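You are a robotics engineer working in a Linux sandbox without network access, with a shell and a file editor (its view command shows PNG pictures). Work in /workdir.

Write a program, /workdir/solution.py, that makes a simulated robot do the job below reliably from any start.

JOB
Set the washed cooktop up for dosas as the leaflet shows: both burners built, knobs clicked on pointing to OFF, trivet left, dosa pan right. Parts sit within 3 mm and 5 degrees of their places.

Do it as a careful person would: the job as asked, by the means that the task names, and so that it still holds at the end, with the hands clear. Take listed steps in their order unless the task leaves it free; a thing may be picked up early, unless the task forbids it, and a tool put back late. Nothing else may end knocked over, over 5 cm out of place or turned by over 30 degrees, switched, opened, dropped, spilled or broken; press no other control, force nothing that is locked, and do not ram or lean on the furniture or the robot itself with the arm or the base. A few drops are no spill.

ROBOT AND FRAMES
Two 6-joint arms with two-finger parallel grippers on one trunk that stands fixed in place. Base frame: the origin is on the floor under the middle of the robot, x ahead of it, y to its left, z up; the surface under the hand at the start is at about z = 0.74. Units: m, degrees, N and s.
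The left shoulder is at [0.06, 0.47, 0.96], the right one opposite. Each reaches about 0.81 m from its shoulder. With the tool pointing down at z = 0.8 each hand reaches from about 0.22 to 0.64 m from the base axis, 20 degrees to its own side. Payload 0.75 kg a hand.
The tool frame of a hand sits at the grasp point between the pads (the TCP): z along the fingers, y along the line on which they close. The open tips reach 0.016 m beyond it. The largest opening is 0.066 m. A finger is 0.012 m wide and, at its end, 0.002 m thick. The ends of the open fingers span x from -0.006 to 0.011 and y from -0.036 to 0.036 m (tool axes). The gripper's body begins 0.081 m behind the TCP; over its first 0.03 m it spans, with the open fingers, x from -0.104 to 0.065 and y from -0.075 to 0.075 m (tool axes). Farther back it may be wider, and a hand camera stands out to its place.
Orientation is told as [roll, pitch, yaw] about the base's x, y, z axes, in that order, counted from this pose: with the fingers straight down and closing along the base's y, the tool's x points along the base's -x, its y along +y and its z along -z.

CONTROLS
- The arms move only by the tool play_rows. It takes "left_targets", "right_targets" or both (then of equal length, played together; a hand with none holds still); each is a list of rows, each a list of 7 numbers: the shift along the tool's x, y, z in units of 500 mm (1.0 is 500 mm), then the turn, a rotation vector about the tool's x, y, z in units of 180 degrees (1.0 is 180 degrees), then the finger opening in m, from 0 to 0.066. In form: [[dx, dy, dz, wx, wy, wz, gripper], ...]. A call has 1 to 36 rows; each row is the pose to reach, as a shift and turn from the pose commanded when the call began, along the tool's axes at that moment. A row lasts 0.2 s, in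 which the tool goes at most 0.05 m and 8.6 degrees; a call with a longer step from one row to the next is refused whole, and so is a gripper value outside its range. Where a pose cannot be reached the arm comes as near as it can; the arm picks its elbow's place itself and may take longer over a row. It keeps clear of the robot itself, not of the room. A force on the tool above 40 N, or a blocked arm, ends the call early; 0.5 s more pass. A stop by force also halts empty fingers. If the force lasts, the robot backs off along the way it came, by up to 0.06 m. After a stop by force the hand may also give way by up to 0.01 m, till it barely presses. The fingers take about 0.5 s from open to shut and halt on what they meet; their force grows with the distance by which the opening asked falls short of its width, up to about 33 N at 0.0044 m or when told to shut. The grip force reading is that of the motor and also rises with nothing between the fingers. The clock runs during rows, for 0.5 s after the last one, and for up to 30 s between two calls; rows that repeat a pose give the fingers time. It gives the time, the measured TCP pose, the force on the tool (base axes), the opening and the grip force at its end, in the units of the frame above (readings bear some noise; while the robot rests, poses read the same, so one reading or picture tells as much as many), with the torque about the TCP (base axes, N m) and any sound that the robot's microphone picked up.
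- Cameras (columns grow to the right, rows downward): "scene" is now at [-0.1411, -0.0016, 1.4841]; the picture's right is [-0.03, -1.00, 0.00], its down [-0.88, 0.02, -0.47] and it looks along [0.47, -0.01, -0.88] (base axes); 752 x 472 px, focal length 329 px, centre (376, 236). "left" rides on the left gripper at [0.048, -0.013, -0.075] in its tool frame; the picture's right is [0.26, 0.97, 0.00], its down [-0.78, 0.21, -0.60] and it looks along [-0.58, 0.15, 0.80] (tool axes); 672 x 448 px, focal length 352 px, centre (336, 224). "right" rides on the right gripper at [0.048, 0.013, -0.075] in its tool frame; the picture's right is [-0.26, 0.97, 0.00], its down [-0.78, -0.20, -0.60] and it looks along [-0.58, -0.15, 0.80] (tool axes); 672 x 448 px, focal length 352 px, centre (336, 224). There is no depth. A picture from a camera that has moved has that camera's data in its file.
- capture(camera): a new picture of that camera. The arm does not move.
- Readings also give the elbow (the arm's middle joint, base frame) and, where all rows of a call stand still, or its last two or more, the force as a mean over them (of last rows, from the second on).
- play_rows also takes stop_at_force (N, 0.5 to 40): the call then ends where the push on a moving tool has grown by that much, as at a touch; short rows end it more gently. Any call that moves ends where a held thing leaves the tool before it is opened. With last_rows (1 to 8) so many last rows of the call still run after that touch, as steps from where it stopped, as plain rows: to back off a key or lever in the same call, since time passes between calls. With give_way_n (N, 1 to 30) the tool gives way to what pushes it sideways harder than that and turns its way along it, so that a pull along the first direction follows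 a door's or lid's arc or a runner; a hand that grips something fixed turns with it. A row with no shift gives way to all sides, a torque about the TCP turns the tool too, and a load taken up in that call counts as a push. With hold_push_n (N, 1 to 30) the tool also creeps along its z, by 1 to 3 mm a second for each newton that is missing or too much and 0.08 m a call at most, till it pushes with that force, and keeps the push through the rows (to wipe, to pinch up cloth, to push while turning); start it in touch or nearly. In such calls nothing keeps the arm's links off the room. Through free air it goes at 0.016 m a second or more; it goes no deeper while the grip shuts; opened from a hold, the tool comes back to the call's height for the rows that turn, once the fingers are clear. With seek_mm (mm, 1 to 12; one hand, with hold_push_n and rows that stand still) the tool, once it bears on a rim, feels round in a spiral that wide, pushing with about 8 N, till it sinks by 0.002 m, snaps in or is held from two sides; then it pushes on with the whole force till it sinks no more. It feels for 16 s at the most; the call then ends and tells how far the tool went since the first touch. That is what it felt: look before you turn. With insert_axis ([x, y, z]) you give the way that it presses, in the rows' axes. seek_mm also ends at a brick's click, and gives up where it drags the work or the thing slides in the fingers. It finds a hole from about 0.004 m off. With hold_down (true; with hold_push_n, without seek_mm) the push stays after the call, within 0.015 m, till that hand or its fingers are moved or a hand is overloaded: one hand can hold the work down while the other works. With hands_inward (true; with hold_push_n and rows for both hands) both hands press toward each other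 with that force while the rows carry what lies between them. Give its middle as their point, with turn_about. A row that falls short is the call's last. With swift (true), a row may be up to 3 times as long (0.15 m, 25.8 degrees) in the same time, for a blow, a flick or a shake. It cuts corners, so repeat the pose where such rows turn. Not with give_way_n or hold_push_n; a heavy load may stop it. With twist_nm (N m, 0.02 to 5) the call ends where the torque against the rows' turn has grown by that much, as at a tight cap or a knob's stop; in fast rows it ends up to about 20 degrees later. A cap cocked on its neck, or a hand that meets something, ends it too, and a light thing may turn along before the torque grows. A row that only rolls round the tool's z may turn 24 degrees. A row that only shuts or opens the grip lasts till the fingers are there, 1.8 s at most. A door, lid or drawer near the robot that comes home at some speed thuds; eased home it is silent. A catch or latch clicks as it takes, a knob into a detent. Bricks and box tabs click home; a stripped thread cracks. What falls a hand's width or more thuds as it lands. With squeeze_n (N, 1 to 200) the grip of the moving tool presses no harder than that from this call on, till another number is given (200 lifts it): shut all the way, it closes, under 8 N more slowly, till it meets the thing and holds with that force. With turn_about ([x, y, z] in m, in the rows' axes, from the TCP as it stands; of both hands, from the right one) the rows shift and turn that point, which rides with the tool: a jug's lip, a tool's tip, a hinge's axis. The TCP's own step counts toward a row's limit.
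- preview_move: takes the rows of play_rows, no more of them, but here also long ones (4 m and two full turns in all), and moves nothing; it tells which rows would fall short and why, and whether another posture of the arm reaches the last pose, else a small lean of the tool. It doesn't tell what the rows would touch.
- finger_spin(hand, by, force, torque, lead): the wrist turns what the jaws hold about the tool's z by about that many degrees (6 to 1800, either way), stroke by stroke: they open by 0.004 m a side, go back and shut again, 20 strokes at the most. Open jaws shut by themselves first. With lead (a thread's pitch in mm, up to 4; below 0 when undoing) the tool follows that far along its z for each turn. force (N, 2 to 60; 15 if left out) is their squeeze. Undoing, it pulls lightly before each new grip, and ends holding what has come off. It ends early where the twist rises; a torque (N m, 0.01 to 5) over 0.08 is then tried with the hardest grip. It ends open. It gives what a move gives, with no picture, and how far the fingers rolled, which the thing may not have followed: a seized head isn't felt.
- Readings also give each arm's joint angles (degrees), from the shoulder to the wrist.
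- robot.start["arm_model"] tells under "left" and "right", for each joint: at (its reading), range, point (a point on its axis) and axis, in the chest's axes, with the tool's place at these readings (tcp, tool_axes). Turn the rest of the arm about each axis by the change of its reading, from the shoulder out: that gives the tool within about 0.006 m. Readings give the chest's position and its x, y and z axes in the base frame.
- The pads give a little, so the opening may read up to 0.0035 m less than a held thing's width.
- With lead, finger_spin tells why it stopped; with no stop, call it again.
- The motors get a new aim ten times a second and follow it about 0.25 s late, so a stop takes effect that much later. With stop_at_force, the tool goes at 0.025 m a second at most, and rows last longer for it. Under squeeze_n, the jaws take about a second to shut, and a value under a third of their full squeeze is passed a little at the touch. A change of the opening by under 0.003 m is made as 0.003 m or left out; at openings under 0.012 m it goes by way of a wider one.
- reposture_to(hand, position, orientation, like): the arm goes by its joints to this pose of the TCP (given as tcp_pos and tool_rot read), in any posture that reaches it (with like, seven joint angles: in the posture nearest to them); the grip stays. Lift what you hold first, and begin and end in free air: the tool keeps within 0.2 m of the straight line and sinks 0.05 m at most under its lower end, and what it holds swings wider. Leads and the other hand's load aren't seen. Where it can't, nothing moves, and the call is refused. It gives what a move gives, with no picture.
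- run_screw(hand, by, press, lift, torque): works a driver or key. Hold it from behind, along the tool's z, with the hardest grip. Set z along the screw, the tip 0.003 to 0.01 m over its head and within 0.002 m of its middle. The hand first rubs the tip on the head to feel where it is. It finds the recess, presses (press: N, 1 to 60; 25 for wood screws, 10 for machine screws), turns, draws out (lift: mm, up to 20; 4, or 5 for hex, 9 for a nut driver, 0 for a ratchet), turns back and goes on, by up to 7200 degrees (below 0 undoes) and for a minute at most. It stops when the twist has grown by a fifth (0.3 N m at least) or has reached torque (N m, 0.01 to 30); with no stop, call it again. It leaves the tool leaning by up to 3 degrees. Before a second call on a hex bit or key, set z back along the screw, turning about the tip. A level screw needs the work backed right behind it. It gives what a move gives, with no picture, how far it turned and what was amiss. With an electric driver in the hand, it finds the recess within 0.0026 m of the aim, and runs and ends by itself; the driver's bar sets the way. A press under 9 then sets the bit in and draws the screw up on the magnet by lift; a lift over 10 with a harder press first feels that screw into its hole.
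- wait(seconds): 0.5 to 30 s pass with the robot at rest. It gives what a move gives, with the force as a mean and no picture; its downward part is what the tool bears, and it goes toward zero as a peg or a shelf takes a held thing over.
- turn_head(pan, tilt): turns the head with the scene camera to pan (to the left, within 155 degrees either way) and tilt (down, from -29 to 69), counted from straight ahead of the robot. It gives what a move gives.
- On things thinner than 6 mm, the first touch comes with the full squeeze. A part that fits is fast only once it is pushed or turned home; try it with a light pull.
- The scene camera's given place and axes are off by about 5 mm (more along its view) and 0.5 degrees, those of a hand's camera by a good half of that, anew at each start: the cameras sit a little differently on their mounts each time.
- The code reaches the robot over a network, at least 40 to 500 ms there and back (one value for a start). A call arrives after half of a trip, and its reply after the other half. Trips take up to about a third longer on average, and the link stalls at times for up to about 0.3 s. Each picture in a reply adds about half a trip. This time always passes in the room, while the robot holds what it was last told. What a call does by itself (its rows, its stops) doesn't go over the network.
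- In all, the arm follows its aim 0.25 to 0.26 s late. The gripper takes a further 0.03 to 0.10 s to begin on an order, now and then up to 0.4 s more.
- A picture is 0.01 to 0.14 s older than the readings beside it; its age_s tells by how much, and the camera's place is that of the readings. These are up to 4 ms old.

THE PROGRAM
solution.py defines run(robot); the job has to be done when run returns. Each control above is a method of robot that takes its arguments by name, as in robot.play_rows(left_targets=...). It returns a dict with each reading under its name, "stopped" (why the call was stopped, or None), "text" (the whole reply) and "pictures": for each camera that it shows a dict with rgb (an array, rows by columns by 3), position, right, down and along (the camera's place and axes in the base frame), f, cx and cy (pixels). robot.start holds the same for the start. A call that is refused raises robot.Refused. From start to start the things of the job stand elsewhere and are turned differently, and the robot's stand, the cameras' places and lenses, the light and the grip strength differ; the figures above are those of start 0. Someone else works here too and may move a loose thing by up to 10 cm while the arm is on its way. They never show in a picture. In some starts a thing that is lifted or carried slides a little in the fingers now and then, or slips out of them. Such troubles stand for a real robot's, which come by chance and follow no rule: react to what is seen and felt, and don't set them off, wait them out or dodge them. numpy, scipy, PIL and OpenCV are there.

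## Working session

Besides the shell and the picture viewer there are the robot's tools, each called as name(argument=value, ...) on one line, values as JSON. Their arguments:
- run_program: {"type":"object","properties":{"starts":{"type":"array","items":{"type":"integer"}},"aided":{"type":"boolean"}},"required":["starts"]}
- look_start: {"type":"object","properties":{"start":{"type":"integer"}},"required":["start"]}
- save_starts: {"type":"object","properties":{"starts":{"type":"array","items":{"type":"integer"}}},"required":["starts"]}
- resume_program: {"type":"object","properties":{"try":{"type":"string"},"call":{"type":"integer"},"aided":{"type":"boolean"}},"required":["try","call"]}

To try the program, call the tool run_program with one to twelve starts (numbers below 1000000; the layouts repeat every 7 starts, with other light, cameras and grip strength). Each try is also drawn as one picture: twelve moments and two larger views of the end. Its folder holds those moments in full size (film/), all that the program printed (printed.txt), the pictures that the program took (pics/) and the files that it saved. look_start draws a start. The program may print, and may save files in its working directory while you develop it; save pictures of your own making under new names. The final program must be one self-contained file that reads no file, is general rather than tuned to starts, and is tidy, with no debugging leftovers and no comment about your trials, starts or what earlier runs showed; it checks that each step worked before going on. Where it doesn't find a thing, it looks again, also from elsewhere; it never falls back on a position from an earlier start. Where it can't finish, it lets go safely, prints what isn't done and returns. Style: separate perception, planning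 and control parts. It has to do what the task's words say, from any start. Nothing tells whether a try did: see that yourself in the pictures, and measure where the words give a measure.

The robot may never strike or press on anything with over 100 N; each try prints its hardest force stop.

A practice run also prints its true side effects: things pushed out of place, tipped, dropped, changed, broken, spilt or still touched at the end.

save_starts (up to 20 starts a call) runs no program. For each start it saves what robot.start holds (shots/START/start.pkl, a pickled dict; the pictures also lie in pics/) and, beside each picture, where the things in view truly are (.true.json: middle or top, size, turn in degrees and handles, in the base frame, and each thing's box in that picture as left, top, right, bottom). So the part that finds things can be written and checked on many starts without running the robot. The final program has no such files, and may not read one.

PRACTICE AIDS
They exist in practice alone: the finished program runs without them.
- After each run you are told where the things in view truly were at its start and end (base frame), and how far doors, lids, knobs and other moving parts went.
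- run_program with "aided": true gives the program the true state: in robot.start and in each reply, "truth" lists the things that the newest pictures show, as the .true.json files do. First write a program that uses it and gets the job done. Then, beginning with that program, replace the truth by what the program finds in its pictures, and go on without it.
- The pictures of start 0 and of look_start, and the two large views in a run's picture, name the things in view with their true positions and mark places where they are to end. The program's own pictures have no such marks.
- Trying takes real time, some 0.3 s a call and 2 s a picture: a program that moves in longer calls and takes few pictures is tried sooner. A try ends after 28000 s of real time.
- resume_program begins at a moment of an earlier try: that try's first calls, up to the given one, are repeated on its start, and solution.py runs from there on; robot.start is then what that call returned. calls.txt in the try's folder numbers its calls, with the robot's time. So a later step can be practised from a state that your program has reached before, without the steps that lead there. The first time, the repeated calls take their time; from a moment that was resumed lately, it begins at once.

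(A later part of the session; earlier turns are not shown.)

```bash
cd /workdir; cat dev/p4_shapes.py; cat dev/p0_geometry.py
```

```text
from p3_kinematics import *  #dev

# ======================================================================================
# Perception 2: the things of the job. Each has its origin in the middle of its foot.
# `hulls` are convex pieces that cover it; `period` is the turn after which it looks the same.
# ======================================================================================


def rim_points(radius, height, count=16, centre=(0, 0), arc=(0, 360)):
    angle = np.linspace(*arc, count) * DEG
    return np.c_[centre[0] + radius * np.cos(angle), centre[1] + radius * np.sin(angle), np.full(count, height)]


def drum(*rims, count=21):
    """A convex hull round (radius, height) pairs in mm."""
    return np.vstack([rim_points(radius * MM, height * MM, count) for radius, height in rims])


def hoop(*rims):
    """Convex pieces of a ring whose section has these (radius, height) corners in mm."""
    return [np.vstack([rim_points(radius * MM, height * MM, 3, arc=(angle, angle + 20)) for radius, height in rims])
            for angle in range(0, 360, 20)]


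def block(xs, ys, zs):
    return np.array([(x, y, z) for x in xs for y in ys for z in zs], float)


PLATFORM = block((-0.3, 0.185), (-0.62, 0.62), (0.835,))
ARM_BASES = [rim_points(0.11, 1.0, centre=(0.06, 0.47 * side)) for side in (-1, 1)]
CUP_ON_ITS_SIDE = pose((-0.038, 0, 0.01435), rot_y(73.1))


class Cooktop:
    """Its origin lies on the top, halfway between the burners; x points to the back."""
    name, period, height, roughness, least_support = "cooktop", 360, 0.0, 0.0, 0.5
    ABOVE_TABLE = 0.0937
    BURNER_Y, DIAL_X, WELL_RADIUS = 0.135, -0.1657, 0.0834
    FRONT, BACK, HALF_WIDTH = -0.2047, 0.1258, 0.2698
    SOCKET_TOP, DIAL_TOP = -0.0428, 0.0019
    LABELS = ((0.037, 0.0), (0.0, 0.0459), (-0.012, -0.0449))
    hulls = [block((FRONT, BACK), (-HALF_WIDTH, HALF_WIDTH), (0,))]
    SURROUNDINGS = (block((0.18, 0.4), (-0.24, 0.24), (0.06,)), block((0.21, 0.4), (-0.24, 0.24), (0.32,)),
                    block((0.39, 0.6), (-1.2, 1.2), (0.6,)), block((0.073, 0.085), (0.27, 0.292), (-0.037,)))

    def __init__(self):
        lines = [rectangle(self.FRONT, self.BACK, -self.HALF_WIDTH, self.HALF_WIDTH, 0, 0, weight=0.25, step=3 * MM)]
        sockets = []
        for y in (-self.BURNER_Y, self.BURNER_Y):
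            lines.append(circle(self.WELL_RADIUS, 0, 1, centre=(0, y), step=2 * MM))
            lines.append(circle(0.0265, self.DIAL_TOP, -1, centre=(self.DIAL_X, y), weight=0.5))
            for label_x, label_y in np.add(self.LABELS, (self.DIAL_X, y)):
                lines.append(rectangle(label_x - 0.0054, label_x + 0.0054, label_y - 0.0139, label_y + 0.0139,
                                       0.0002, 1))
            sockets += [circle(radius, self.SOCKET_TOP, sign, centre=(0, y), weight=0.5)
                        for radius, sign in ((0.024, -1), (0.0184, 1))]
        self.top, self.sockets = Outline.join(lines), Outline.join(sockets)

    def outline(self, eye):
        points = self.sockets.points
        crossing = points + (eye - points) * -points[:, 2:] / (eye[2] - points[:, 2:])
        off_burner = np.hypot(crossing[:, 0], crossing[:, 1] - np.sign(points[:, 1]) * self.BURNER_Y)
        lines = [self.top, self.sockets[off_burner < self.WELL_RADIUS - 3 * MM]]
        for y in (-self.BURNER_Y, self.BURNER_Y):
            lines += flanks((0.0027, 0.003), (0.0027, 0.011), eye, -1, YELLOW, centre=(self.DIAL_X, y))
        return Outline.join(lines)


class Part:
    """A loose part. A search tries it at `scan_turns`; `least_support` of its outline has to show.
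    Once it has been found, another turn of it has to fit better by `least_lead` to be believed.
    `askew` is the spread of its pose where it has fallen onto others."""
    period, roughness, scan_turns, least_support, least_lead = 0, 0.0, (0,), 0.45, 0.025
    askew = spread((0, 0, 5), (5, 5, 0))

    @property
    def guises(self):
        """The ways in which it can come to rest, upright first."""
        return [self]

    @cached_property
    def height(self):
        return max(hull[:, 2].max() for hull in self.hulls)

    @cached_property
    def skin(self):
        return np.unique(np.vstack(self.hulls).round(5), axis=0)

    @cached_property
    def radius(self):
        return np.hypot(*self.skin[:, :2].T).max()


class Cup(Part):
    name = "burner cup"
    BODY = Lathe([(0, 0), (15, 0), (15, 30.2), (28.7, 45.1), (28.7, 64.7), (10.9, 64.7), (10.9, 69.8), (9.5, 72.2),
                  (0, 72.2)], rims=(1, 3, 4, 5, 6))
    BORE = circle(0.0078, 0.0722, 1)
    hulls = [drum((15, 0), (15, 30)), drum((15, 30), (29, 45), (29, 65)), drum((11, 65), (11, 72.5))]

    @property
    def guises(self):
        return [Cup(), ToppledCup()]

    def outline(self, eye):
        body = self.BODY.outline(eye, 0)
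        return Outline.join([body, self.BORE]) if eye[2] > self.BORE.points[0, 2] else body


class ToppledCup(Cup):
    """A cup that lies on its side, its top toward +x."""
    period, scan_turns = 360, range(0, 360, 20)
    hulls = [apply(CUP_ON_ITS_SIDE, hull) for hull in Cup.hulls]

    def outline(self, eye):
        return Cup().outline(apply(inverse(CUP_ON_ITS_SIDE), eye)).moved(CUP_ON_ITS_SIDE)


class Crown(Part):
    name, roughness = "burner crown", 0.6 * MM
    BODY = Lathe([(14, 0), (29, 0), (29, 8.2), (23.3, 15.8), (13.6, 15.8)], rims=range(5))
    hulls = [drum((29, 0), (29, 8.1), (23.2, 15.8))]

    def outline(self, eye):
        edges = self.BODY.outline(eye, -1, YELLOW, inner_weight=0.25)
        outer = edges[edges.channel == YELLOW]
        return Outline.join([edges, Outline.of(outer.points, outer.tangent, outer.out, 0)])


class Knob(Part):
    """Its pointer shows along x; glare on the fin can hide it."""
    name, period, scan_turns, least_lead = "knob", 360, range(0, 360, 30), 0.1
    SKIRT = Lathe([(0, 0), (21.5, 0), (20, 13.8), (8, 18.8), (0, 18.8)], rims=(1, 2))
    FIN = np.array([(20, -3.1), (20, 3.1), (0, 5.7), (-19.4, 5.2), (-19.4, -5.2), (0, -5.7)]) * MM
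    TOP = 0.0323
    POINTER = rectangle(0.0037, 0.019, -0.0016, 0.0016, TOP, -1, weight=1.5, trim=0.3 * MM)
    hulls = [drum((22.4, 0), (21, 15)), np.vstack([np.c_[FIN, np.full(6, 0.015)], np.c_[FIN, np.full(6, TOP)]])]

    def outline(self, eye):
        skirt = self.SKIRT.outline(eye, 1, inner_weight=0)
        crossing = skirt.points + (eye - skirt.points) * (0.022 - skirt.points[:, 2:]) / (eye[2] - skirt.points[:, 2:])
        behind_fin = (np.abs(crossing[:, :2]) < (0.028, 0.011)).all(1)
        fin = Outline.join(prism(self.FIN, 0.015, self.TOP, eye, 1))
        clear = ~self.SKIRT.pierced(fin.points, fin.points - eye) & (fin.points[:, 2] > 0.017)
        return Outline.join([skirt[~behind_fin & (skirt.weight > 0)], fin[clear], self.POINTER])


class Tray(Part):
    """Its shiny steps would match a leaning outline anywhere, so it is always taken to lie flat."""
    name, roughness, least_support, askew = "drip tray", 0.8 * MM, 0.3, spread((0, 0, 5), 0)
    HOLE, LIP_TOP = 0.048, 0.0015
    RIM, LIP = circle(0.0878, 0.0105, 0, step=1.5 * MM), circle(0.049, 0.0015, 0, step=1.5 * MM)
    hulls = hoop((46.5, 0), (46.5, 4), (89.5, 9), (86, 14))

    def outline(self, eye):
        edges = Outline.join([silhouette(self.RIM, 0.0017, 0.0017, eye, 1),
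                              silhouette(self.LIP, 0.0024, 0.0024, eye, -1)])
        return Outline.join([edges, tinted(edges, 0, 0.5)])


class Support(Part):
    name, period = "pan support", 90
    CLEARANCE = 2 * MM  # round a tray
    RING = circle(0.096, 0.0026, 1, step=2 * MM)
    PRONG = np.array([(44, 27.5), (66, 22.5), (84, 11.7), (89, 8), (98, 8), (98, 27.5), (96, 30.8), (45.7, 30.8)]) * MM
    PRONG_FRAMES = [pose(rotation=rot_z(angle) @ rot_x(90)) for angle in (0, 90, 180, 270)]
    hulls = hoop((90.4, 0), (90.4, 7), (102, 7), (102, 0)) + [
        apply(frame, [(r * MM, z * MM, side * MM) for r, z in ((44, 27), (44, 30.8), (98, 30.8), (98, 7), (89, 7))
                      for side in (-1, 1)]) for frame in PRONG_FRAMES]

    def outline(self, eye):
        lines = [silhouette(self.RING, 0.0056, 0.0038, eye, side) for side in (-1, 1)]
        for frame in self.PRONG_FRAMES:
            edges = Outline.join(prism(self.PRONG, -1.1 * MM, 1.1 * MM, apply(inverse(frame), eye), 1)).moved(frame)
            lines.append(edges[edges.points[:, 2] > 0.0125])
        return Outline.join(lines)


class Trivet(Part):
    """Its crossed prongs lie toward +y."""
    name, period, roughness, scan_turns, least_support = "trivet", 360, 1.0 * MM, range(0, 180, 9), 0.3
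    OUTSIDE = Outline.join([chain(np.c_[side, (4.3, 4.3)] * MM, 1) for side in (
        ((48.4, -47), (48.4, 47)), ((52, 43), (-52, 43)), ((-48.4, 47), (-48.4, -47)), ((-52, -43), (52, -43)))])
    INSIDE = Outline.join([chain(np.c_[side, (4.3, 4.3)] * MM, 1) for side in (
        ((47, -21), (47, 6)), ((14, 42.4), (-15, 42.4)), ((-48.4, 8), (-48.4, -20)), ((-27, -42.7), (26, -42.7)))])
    PRONGS = Outline.join([chain(np.c_[corners, np.full(len(corners), 7)] * MM, 1, trim=0.3 * MM) for corners in (
        ((-29.8, -31.1), (-19.7, -21.9), (-23.4, -16.2), (-38.2, -24.3)),
        ((38.4, -25.6), (22.4, -15.1), (15.5, -17.9), (28.5, -30.9)),
        ((-37.5, 10.5), (-34.2, 15.7), (-21, 22.3), (-17.9, 32.5)),
        ((16.9, 32.9), (19.7, 25.2), (18.2, 20.1), (20.8, 15.1), (26.1, 18.8), (34.4, 14), (38.9, 8.2)))])
    hulls = [block(xs, ys, (0, 9)) * MM for side in (-1, 1) for xs, ys in (
        ((39 * side, 57.5 * side), (-52, 0, 52)), ((-57.5, 0, 57.5), (34 * side, 52 * side)),
        ((17 * side, 40 * side), (15, 35)), ((17 * side, 40 * side), (-15, -35)))]

    def outline(self, eye):
        edges = Outline.join([silhouette(self.OUTSIDE, 0.0085, 0.0043, eye, 1),
                              silhouette(self.INSIDE, 0.0085, 0.0043, eye, -1), self.PRONGS])
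        return Outline.join([edges, tinted(edges, 1)])


class Pan(Part):
    """Its ears lie along x."""
    name, period = "dosa pan", 180
    HALF_EAR = np.array([(121.3, -32, 19.7), (134.2, -26.5, 20.5), (149.3, -20.8, 21.4), (161.3, -14.9, 22.1),
                         (169.2, -9.9, 22.7), (173.6, -3.8, 23)]) * MM
    EAR = np.vstack([HALF_EAR, HALF_EAR[::-1] * [1, -1, 1]])
    RIM = Outline.join([circle(0.1237, 0.0206, 1, step=2 * MM, arc=(18 + half, 162 + half)) for half in (0, 180)])
    FOOT, WALL_SLOPE = circle(0.102, 0, 1, step=2 * MM), 0.87
    EARS = Outline.join([chain(ear, 1, trim=0) for ear in (EAR, EAR * [-1, -1, 1])])
    hulls = [drum((100, 0), (125.5, 20.5), (123.5, 24), count=73)] + [
        np.vstack([ear + 3 * MM * UP, ear - 1.5 * MM * UP]) for ear in (EAR, EAR * [-1, 1, 1])]

    def outline(self, eye):
        body = silhouette(self.RIM, 0.1 * MM, 0.8 * MM, eye, 1)
        if eye[2] < -0.05:
            body = Outline.join([body[self.faces(body, eye)],
                                 self.FOOT[~self.faces(self.FOOT, eye)]])
        return Outline.join([body, silhouette(self.EARS, 0.8 * MM, 1.5 * MM, eye, 1)])

    def faces(self, edge, eye):
        """Where along an edge the outside of the wall faces the eye."""
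        normals = unit(edge.points * [1, 1, 0]) * self.WALL_SLOPE - UP
        return ((eye - edge.points) * normals).sum(1) > 0
import copy
import math
from contextlib import suppress
from dataclasses import dataclass, replace
from functools import cached_property, partial, reduce
from itertools import groupby, product

import cv2
import numpy as np
from scipy.linalg import block_diag
from scipy.spatial.transform import Rotation
from devlog import log, log_fit, log_call, log_save, log_truth, log_misfit, U6, checkpoint, why  #dev

# ======================================================================================
# Geometry: poses are 4 x 4 matrices, lengths are in m, named angles in degrees.
# ======================================================================================

MM = 0.001
DEG = np.pi / 180
UP = np.array([0.0, 0.0, 1.0])
FINGERS_DOWN = np.diag([-1.0, 1.0, -1.0])


def turn(vector):
    return cv2.Rodrigues(np.asarray(vector, float))[0]


def turn_vector(matrix):
    return Rotation.from_matrix(matrix).as_rotvec()


def rot_x(angle):
    cos, sin = math.cos(angle * DEG), math.sin(angle * DEG)
    return np.array([[1, 0, 0], [0, cos, -sin], [0, sin, cos]])


def rot_y(angle):
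    cos, sin = math.cos(angle * DEG), math.sin(angle * DEG)
    return np.array([[cos, 0, sin], [0, 1, 0], [-sin, 0, cos]])


def rot_z(angle):
    cos, sin = math.cos(angle * DEG), math.sin(angle * DEG)
    return np.array([[cos, -sin, 0], [sin, cos, 0], [0, 0, 1]])


def pose(position=(0, 0, 0), rotation=None):
    matrix = np.eye(4)
    matrix[:3, 3] = position
    if rotation is not None:
        matrix[:3, :3] = rotation
    return matrix


def flat_pose(x, y, z, yaw=0.0):
    return pose((x, y, z), rot_z(yaw))


def inverse(matrix):
    return pose(-matrix[:3, :3].T @ matrix[:3, 3], matrix[:3, :3].T)


def apply(matrix, points):
    return np.asarray(points) @ matrix[:3, :3].T + matrix[:3, 3]


def shifted(matrix, shift):
    return pose(matrix[:3, 3] + shift, matrix[:3, :3])


def hinge(point, rotation):
    """The motion that turns things about a point."""
    return pose(point - rotation @ point, rotation)


def nudge(delta):
    """The pose of a small shift delta[:3] and turn delta[3:]."""
    return pose(delta[:3], turn(delta[3:]))


def difference(first, second):
    """The nudge that leads from the first pose to the second, in the first one's axes."""
    step = inverse(first) @ second
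    return np.r_[step[:3, 3], turn_vector(step[:3, :3])]


def yaw_of(matrix):
    return np.arctan2(matrix[1, 0] - matrix[0, 1], matrix[0, 0] + matrix[1, 1]) / DEG


def lean_of(matrix):
    return np.arccos(np.clip(matrix[2, 2], -1, 1)) / DEG


def wrap(angle, period=360.0):
    return (angle + period / 2) % period - period / 2


def norm(vector):
    return float(np.linalg.norm(vector))


def unit(vectors):
    return vectors / np.maximum(np.linalg.norm(vectors, axis=-1, keepdims=True), 1e-12)


def spread(shift_mm, turn_deg):
    """Covariance of a nudge from its standard deviations (one or three values each)."""
    return np.diag(np.r_[np.broadcast_to(shift_mm, 3) * MM, np.broadcast_to(turn_deg, 3) * DEG] ** 2)


def adjoint(frame):
    """Turns a nudge of `frame` into the same motion as a nudge of the frame in which `frame` is given."""
    axes = frame[:3, :3]
    return np.block([[axes, np.cross(frame[:3, 3], axes.T).T], [np.zeros((3, 3)), axes]])


def carry_spread(covariance, frame):
    return adjoint(frame) @ covariance @ adjoint(frame).T
```

```bash
cd /workdir; cat dev/p5_world.py dev/p6_search.py
```

```text
from p4_shapes import *  #dev

# ======================================================================================
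# Perception 3: one Kalman filter for the poses of the things and the errors of arms and cameras.
# ======================================================================================

FIT_FLOOR = spread(0.15, 0.05)


def leeway(shape, shift_mm, lean_deg, yaw_deg):
    """The spread of a part's pose; a round part's yaw doesn't matter."""
    return spread(shift_mm, (lean_deg, lean_deg, yaw_deg if shape.period else 0.05))


def slack(held, shift_mm, turn_deg):
    """The spread of a held part's pose, from how it may shift and turn about the fingertips, in tool axes."""
    return carry_spread(spread(shift_mm, turn_deg), inverse(held) @ pose((0.004, 0, 0.008))) + FIT_FLOOR


class HeadCamera:
    name, least_merit = "scene", 1.3
    prior = spread((5, 5, 8), 0.5)

    def __init__(self):
        self.errors = np.zeros(6)

    def viewpoint(self, picture, errors):
        return picture.camera @ nudge(errors)


class Hand:
    """Where a hand and its camera truly are. `errors` holds the joints' zero offsets, the flex of shoulder
    and elbow, fixed nudges of the arm's foot and tool, and a nudge that only holds near the present posture."""
    least_merit = 1.15
    FOOT, TOOL, LOCAL = slice(8, 14), slice(14, 20), slice(20, 26)
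    LOCAL_SPREAD = spread(0.45, 0.15)
    prior = block_diag(np.diag([1.5, 1.3, 1.3, 2.5, 2.5, 3.2, 0.25, 0.3]) ** 2,
                       spread((3, 3, 2), 0.1), spread(0.8, 0.25), LOCAL_SPREAD)

    def __init__(self, name, start):
        self.name, self.side = name, SIDES[name]
        self.linkage = Linkage(self.side, np.add(start["chest position"], start["arm_model"][name]["point"][1]))
        self.mount = self.told_mount = nominal_mount(self.side)
        camera = Picture(start["pictures"][name]).camera
        self.reading_offset = (read_tool(start, name) @ self.told_mount - camera)[:3, 3]
        self.errors = np.zeros(len(self.prior))
        self.last_joints = np.zeros(6)

    def offsets(self, joints, errors):
        return errors[:6] + np.r_[0, errors[6:8], 0, 0, 0] * gravity_sag(joints)

    def tool(self, joints, errors=None):
        errors = self.errors if errors is None else errors
        ideal = self.linkage.tool(joints + self.offsets(joints, errors))
        return nudge(errors[self.FOOT]) @ ideal @ nudge(errors[self.TOOL] + errors[self.LOCAL])

    def joints_for(self, tool):
        """The joint readings at which the hand truly has this pose."""
        foot, tip = nudge(self.errors[self.FOOT]), nudge(self.errors[self.TOOL] + self.errors[self.LOCAL])
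        ideal = self.linkage.joints(inverse(foot) @ tool @ inverse(tip))
        return ideal - self.offsets(ideal, self.errors)

    def joints_in(self, picture):
        return self.linkage.joints(shifted(picture.camera, self.reading_offset) @ inverse(self.told_mount))

    def viewpoint(self, picture, errors):
        return self.tool(self.joints_in(picture), errors) @ self.mount

    def find_mount(self, pictures, gap):
        """Fits the camera's seat to the fingers, which stay dark while the background changes."""
        backdrop = pictures[0].with_pixels(np.percentile([picture.rgb for picture in pictures], 80, axis=0))
        expected = inverse(nominal_mount(self.side))
        covariance = carry_spread(MOUNT_SPREAD, inverse(expected))
        fit = locate(backdrop, Fingers(gap), expected, covariance, count=6)
        for _ in range(2):
            fit = refine(backdrop, Fingers(gap), fit.pose, expected, covariance, reaches=(8, 5, 3, 2, 1.5, 1.5))
        log("mount", self.name, fit.support, difference(inverse(expected), inverse(fit.pose)) / U6)  #dev
        if fit.support > 0.6:
            self.mount = inverse(fit.pose)
        return fit.support > 0.6


def read_tool(readings, name):
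    rotation = Rotation.from_euler("xyz", readings[name + "_tool_rot"], degrees=True).as_matrix()
    return pose(readings[name + "_tcp_pos"], rotation @ FINGERS_DOWN)


@dataclass(eq=False)
class Thing:
    """`pose` is in the base frame (None while unknown), but in the tool frame while a hand holds it."""
    shape: object
    pose: np.ndarray = None
    holder: Hand = None
    fallen: bool = False
    prior = np.zeros((6, 6))


@dataclass
class View:
    picture: Picture
    camera: object
    gap: float = 0.0

    @property
    def eye(self):
        return self.camera.viewpoint(self.picture, self.camera.errors)


class World:
    def __init__(self, start, shapes):
        self.head = HeadCamera()
        self.hands = {name: Hand(name, start) for name in SIDES}
        self.cooktop = Thing(Cooktop())
        self.parts = [Thing(shape) for shape in shapes]
        self.cameras = [self.head, *self.hands.values()]
        members = self.cameras + [self.cooktop] + self.parts
        ends = np.cumsum([len(member.prior) for member in members])
        self.span = {member: np.arange(end - len(member.prior), end) for member, end in zip(members, ends)}
        self.covariance = block_diag(*(member.prior for member in members))

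    @property
    def table_height(self):
        return self.cooktop.pose[2, 3] - Cooktop.ABOVE_TABLE

    def put(self, thing, where, covariance, holder=None):
        """Starts a thing's estimate afresh. That of a free part is relative to the cooktop."""
        thing.pose, thing.holder = where, holder
        own, cooktop = self.span[thing], self.span[self.cooktop]
        free = holder is None and thing is not self.cooktop
        tie = adjoint(inverse(where) @ self.cooktop.pose) if free else np.zeros((6, 6))
        self.covariance[own, :] = tie @ self.covariance[cooktop, :]
        self.covariance[:, own] = self.covariance[:, cooktop] @ tie.T
        self.loosen(thing, covariance)

    def loosen(self, thing, covariance):
        self.covariance[np.ix_(self.span[thing], self.span[thing])] += covariance

    def fade_local_error(self, hand, joints):
        kept = np.exp(-np.abs(joints - hand.last_joints).max() / 30)
        hand.last_joints = joints
        hand.errors[hand.LOCAL] *= kept
        local = self.span[hand][hand.LOCAL]
        self.covariance[local, :] *= kept
        self.covariance[:, local] *= kept
        self.covariance[np.ix_(local, local)] += (1 - kept ** 2) * hand.LOCAL_SPREAD

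    def view(self, picture, camera, gap=0.0):
        if camera is not self.head:
            self.fade_local_error(camera, camera.joints_in(picture))
            picture.blocked = widened(Fingers(gap).cover(picture, inverse(camera.mount)), 4)
        return View(picture, camera, gap)

    def relative(self, view, thing, errors):
        """The thing's pose in the camera's frame."""
        if thing.holder is not None:
            return inverse(thing.holder.mount) @ thing.pose
        return inverse(view.camera.viewpoint(view.picture, errors)) @ thing.pose

    def predict(self, view, thing):
        """Where the thing should show, how sure that is, and how it depends on the filter's state."""
        errors = view.camera.errors
        expected = self.relative(view, thing, errors)
        slopes = np.zeros((6, len(self.covariance)))
        slopes[:, self.span[thing]] = np.eye(6)
        if thing.holder is None:
            for index, step in zip(self.span[view.camera], np.eye(len(errors)) * 1e-5):
                slopes[:, index] = difference(expected, self.relative(view, thing, errors + step)) / 1e-5
        return expected, slopes @ self.covariance @ slopes.T + FIT_FLOOR, slopes

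    def hidden(self, view, top, counts):
        """The pixels where the robot, or one of the things that count, may cover what ends at the height `top`."""
        mask, from_base = np.zeros_like(view.picture.blocked), inverse(view.eye)
        for other in filter(counts, [self.cooktop] + self.parts):
            if other.pose is None or other.holder not in (None, view.camera):
                continue
            placed = other.pose if other.holder is None else view.eye @ inverse(other.holder.mount) @ other.pose
            for hull in other.shape.hulls:
                points = apply(placed, hull)
                if points[:, 2].max() > top - 0.002 and not (other is self.cooktop and top > placed[2, 3] - 0.02):
                    paint_hull(mask, view.picture, apply(from_base, points))
        if top < PLATFORM[0, 2] - 0.01:
            paint_hull(mask, view.picture, apply(from_base, PLATFORM))
        return widened(mask, 2) | view.picture.blocked

    def share_in_sight(self, view, thing):
        """How much of the thing's outline the picture should show."""
        expected = self.relative(view, thing, view.camera.errors)
        if expected[2, 3] < 0.02:
            return 0.0
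        outline = thing.shape.outline(inverse(expected)[:3, 3])
        return len(Trace(view.picture, outline, expected, self.mask_for(view, thing)).pixels) / max(len(outline), 1)

    def mask_for(self, view, thing):
        expected = self.relative(view, thing, view.camera.errors)
        return self.hidden(view, (view.eye @ expected)[2, 3] + thing.shape.height, lambda other: other is not thing)

    def match(self, view, thing):
        """How well the thing's outline fits the picture, without taking anything in."""
        return locate(view.picture, thing.shape, *self.predict(view, thing)[:2], self.mask_for(view, thing)).merit

    def observe(self, view, thing, strictness=1.0):
        """Looks for the thing where it is expected and, if it shows there, takes in what is seen."""
        expected, covariance, slopes = self.predict(view, thing)
        mask = self.mask_for(view, thing)
        fit = locate(view.picture, thing.shape, expected, covariance, mask)
        good = fit.support >= strictness * thing.shape.least_support and fit.length >= 12 and fit.surprise < 5.5
        log_fit(self, view, thing, expected, fit, mask, good)  #dev
        if not good:
            return None
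        if fit.surprise > 0.5 and norm(difference(expected, fit.pose)[:3]) > 5 * MM:
            self.correct(self.covariance @ slopes.T @ np.linalg.solve(covariance, difference(expected, fit.pose)))
            expected, covariance, slopes = self.predict(view, thing)
            fit = refine(view.picture, thing.shape, fit.pose, expected, covariance, mask, (2, 1.5))
        gain = self.covariance @ slopes.T @ np.linalg.inv(covariance)
        self.correct(gain @ difference(expected, fit.pose))
        self.covariance -= gain @ (covariance - fit.covariance) @ gain.T
        self.covariance = (self.covariance + self.covariance.T) / 2
        return fit

    def correct(self, step):
        for camera in self.cameras:
            camera.errors += step[self.span[camera]]
        for thing in [self.cooktop] + self.parts:
            if thing.pose is not None:
                thing.pose = thing.pose @ nudge(step[self.span[thing]])
from p5_world import *  #dev

# ======================================================================================
# Perception 4: searching a picture for parts whose place isn't known.
# ======================================================================================

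TABLE_X, TABLE_Y, TILE = (0.15, 0.95), (-0.8, 0.7), 0.1


@dataclass
class Sighting:
    shape: Part
    pose: np.ndarray
    merit: float
    askew: bool


def floors(world, points):
    """The height of the table or the cooktop at these points."""
    x, y, _ = apply(inverse(world.cooktop.pose), points).T
    on_top = (Cooktop.FRONT < x) & (x < Cooktop.BACK) & (np.abs(y) < Cooktop.HALF_WIDTH)
    return world.table_height + on_top * Cooktop.ABOVE_TABLE


def scan_tile(world, view, shape, middle, mask):
    """The best-matching (score, pose) of a shape within one tile of the table or the cooktop."""
    picture, from_base = view.picture, inverse(view.eye)
    pixel_size = norm(apply(from_base, middle)) / picture.focal
    radius = int(np.clip(np.rint(3.2 * MM / pixel_size), 1, 5))
    steps = np.linspace(-TILE / 2, TILE / 2, int(TILE / (1.5 * radius * pixel_size)) + 2)
    places = middle + block(steps, steps, (0,))
    places = places[np.abs(floors(world, places) - middle[2]) < MM]
    places = places[picture.shows(picture.project(apply(from_base, places)), picture.blocked * 0, border=-60)]
    best = (0.0, None)
    for yaw in shape.scan_turns if len(places) else ():
        placed = from_base @ flat_pose(*middle, yaw)
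        trace = Trace(picture, shape.outline(inverse(placed)[:3, 3]), placed, whole=True, most=90)
        if len(trace.pixels) < 8:
            continue
        pixels = picture.project(np.float32(trace.points) + np.float32((places - middle) @ from_base[:3, :3].T)[:, None])
        seen = picture.shows(pixels, mask) * trace.weight / trace.weight.sum()
        scores = (edge_strength(picture, trace, pixels, radius) * seen).sum(1) / np.maximum(seen.sum(1), 0.7)
        if scores.max() > best[0]:
            best = (scores.max(), flat_pose(*places[scores.argmax()], yaw))
    return best


def sight(view, shape, near, mask, askew=False, head_start=0.0):
    """Fits the shape close to a pose, whichever way it is turned; the pose's own turn gets the head start.
    What may lie askew but is seen level and low is taken to lie flat, as heights are seen less well."""
    covariance = spread((4, 4, 2), (0.6, 0.6, 8 if shape.period else 0.1)) + askew * shape.askew
    fits = [locate(view.picture, shape, inverse(view.eye) @ near @ flat_pose(0, 0, 0, yaw), covariance, mask, count=2)
            for yaw in range(0, shape.period or 1, 30)]
    fit = max(fits, key=lambda fit: fit.merit + head_start * (fit is fits[0]))
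    whole = Trace(view.picture, shape.outline(inverse(fit.pose)[:3, 3]), fit.pose, whole=True).weight.sum()
    found = view.eye @ fit.pose
    if askew and lean_of(found) < 3 and found[2, 3] < near[2, 3] + 4 * MM:
        return sight(view, shape, near, mask)
    merit = fit.support * min(fit.length / (0.6 * whole + 1e-6), 1) / shape.least_support
    return Sighting(shape, found if askew else flat_pose(*found[:2, 3], near[2, 3], yaw_of(found)), merit, askew)


def swung(view, shape, where, pivot):
    """The best fit of a shape that may have swung away from a pose, about a point of its own."""
    covariance = carry_spread(spread(4, 6), pose(pivot))
    starts = [inverse(view.eye) @ where @ hinge(pivot, turn(angles * DEG)) for angles in block(*[(-15, 0, 15)] * 3)]
    return max((locate(view.picture, shape, start, covariance, count=2) for start in starts), key=lambda fit: fit.merit)


def search(world, view, shape, near, count, askew, reach=0.17):
    """Sightings of a shape anywhere in the picture, or within `reach` of a point."""
    tiles = block(np.arange(*TABLE_X, TILE), np.arange(*TABLE_Y, TILE), (0,)) + [TILE / 2, TILE / 2, 0]
    if near is not None:
        tiles = tiles[np.hypot(*(tiles - near)[:, :2].T) < reach + TILE / 2]
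    levels = {height: world.hidden(view, height + shape.height, lambda thing: thing is world.cooktop)
              for height in (world.table_height, world.cooktop.pose[2, 3])}
    peaks = [(*scan_tile(world, view, shape, tile + height * UP, mask), mask)
             for tile in tiles for height, mask in levels.items()
             if norm(tile + height * UP - view.eye[:3, 3]) < 14 * shape.radius + 0.6]
    tried, sightings = [], []
    for score, where, mask in sorted(peaks, key=lambda peak: -peak[0]):
        if score < 0.2 or len(tried) == count or taken(world, shape, where, askew):
            continue
        if all(norm((where - other)[:3, 3]) > 0.015 for other in tried):
            found = sight(view, shape, where, mask, askew)
            tried.append(found.pose)
            log("  sighting", shape.name, found.pose[:3, 3] / MM, score, found.merit)  #dev
            rivals = {type(part.shape): part.shape for part in world.parts
                      if 0.7 < part.shape.radius / shape.radius < 1.4 and type(part.shape) is not type(shape)}
            if found.merit >= view.camera.least_merit and all(
                    sight(view, rival, found.pose, mask).merit < found.merit for rival in rivals.values()):
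                sightings.append(found)
    return sightings


def taken(world, shape, where, askew):
    """Whether a known part already lies there. One that lies askew may do so on a larger one."""
    return any(norm((part.pose - where)[:2, 3]) < 0.55 * (part.shape.radius + shape.radius)
               and (part.shape.name == shape.name or abs(part.pose[2, 3] - where[2, 3]) < 0.004)
               and not (askew and part.shape.radius > 1.5 * shape.radius)
               for part in world.parts if part.pose is not None and part.holder is None)


def adopt(world, view, part, sighting):
    """Takes a sighting for a missing part, if it bears a closer look."""
    if not taken(world, sighting.shape, sighting.pose, part.fallen):
        part.shape = sighting.shape
        world.put(part, sighting.pose, leeway(part.shape, (8, 8, 1.5), 0.4, 4) + sighting.askew * part.shape.askew)
        if not world.observe(view, part):
            part.pose = None
        else: log("found", type(part.shape).__name__, part.pose[:3, 3] / MM, yaw_of(part.pose), lean_of(part.pose), sighting.merit, sighting.askew)  #dev


def discover(world, view, near=None):
    """Searches a picture for the parts that are missing. They may have toppled; one that has fallen may lie askew."""
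    for name in dict.fromkeys(part.shape.name for part in world.parts if part.pose is None):
        missing = [part for part in world.parts if part.pose is None and part.shape.name == name]
        missing.sort(key=lambda part: not part.fallen)
        sightings = [sighting for shape in missing[0].shape.guises
                     for sighting in search(world, view, shape, near, 2 + len(missing), missing[0].fallen)]
        for sighting, part in product(sorted(sightings, key=lambda sighting: -sighting.merit), missing):
            if part.pose is None:
                adopt(world, view, part, sighting)
```

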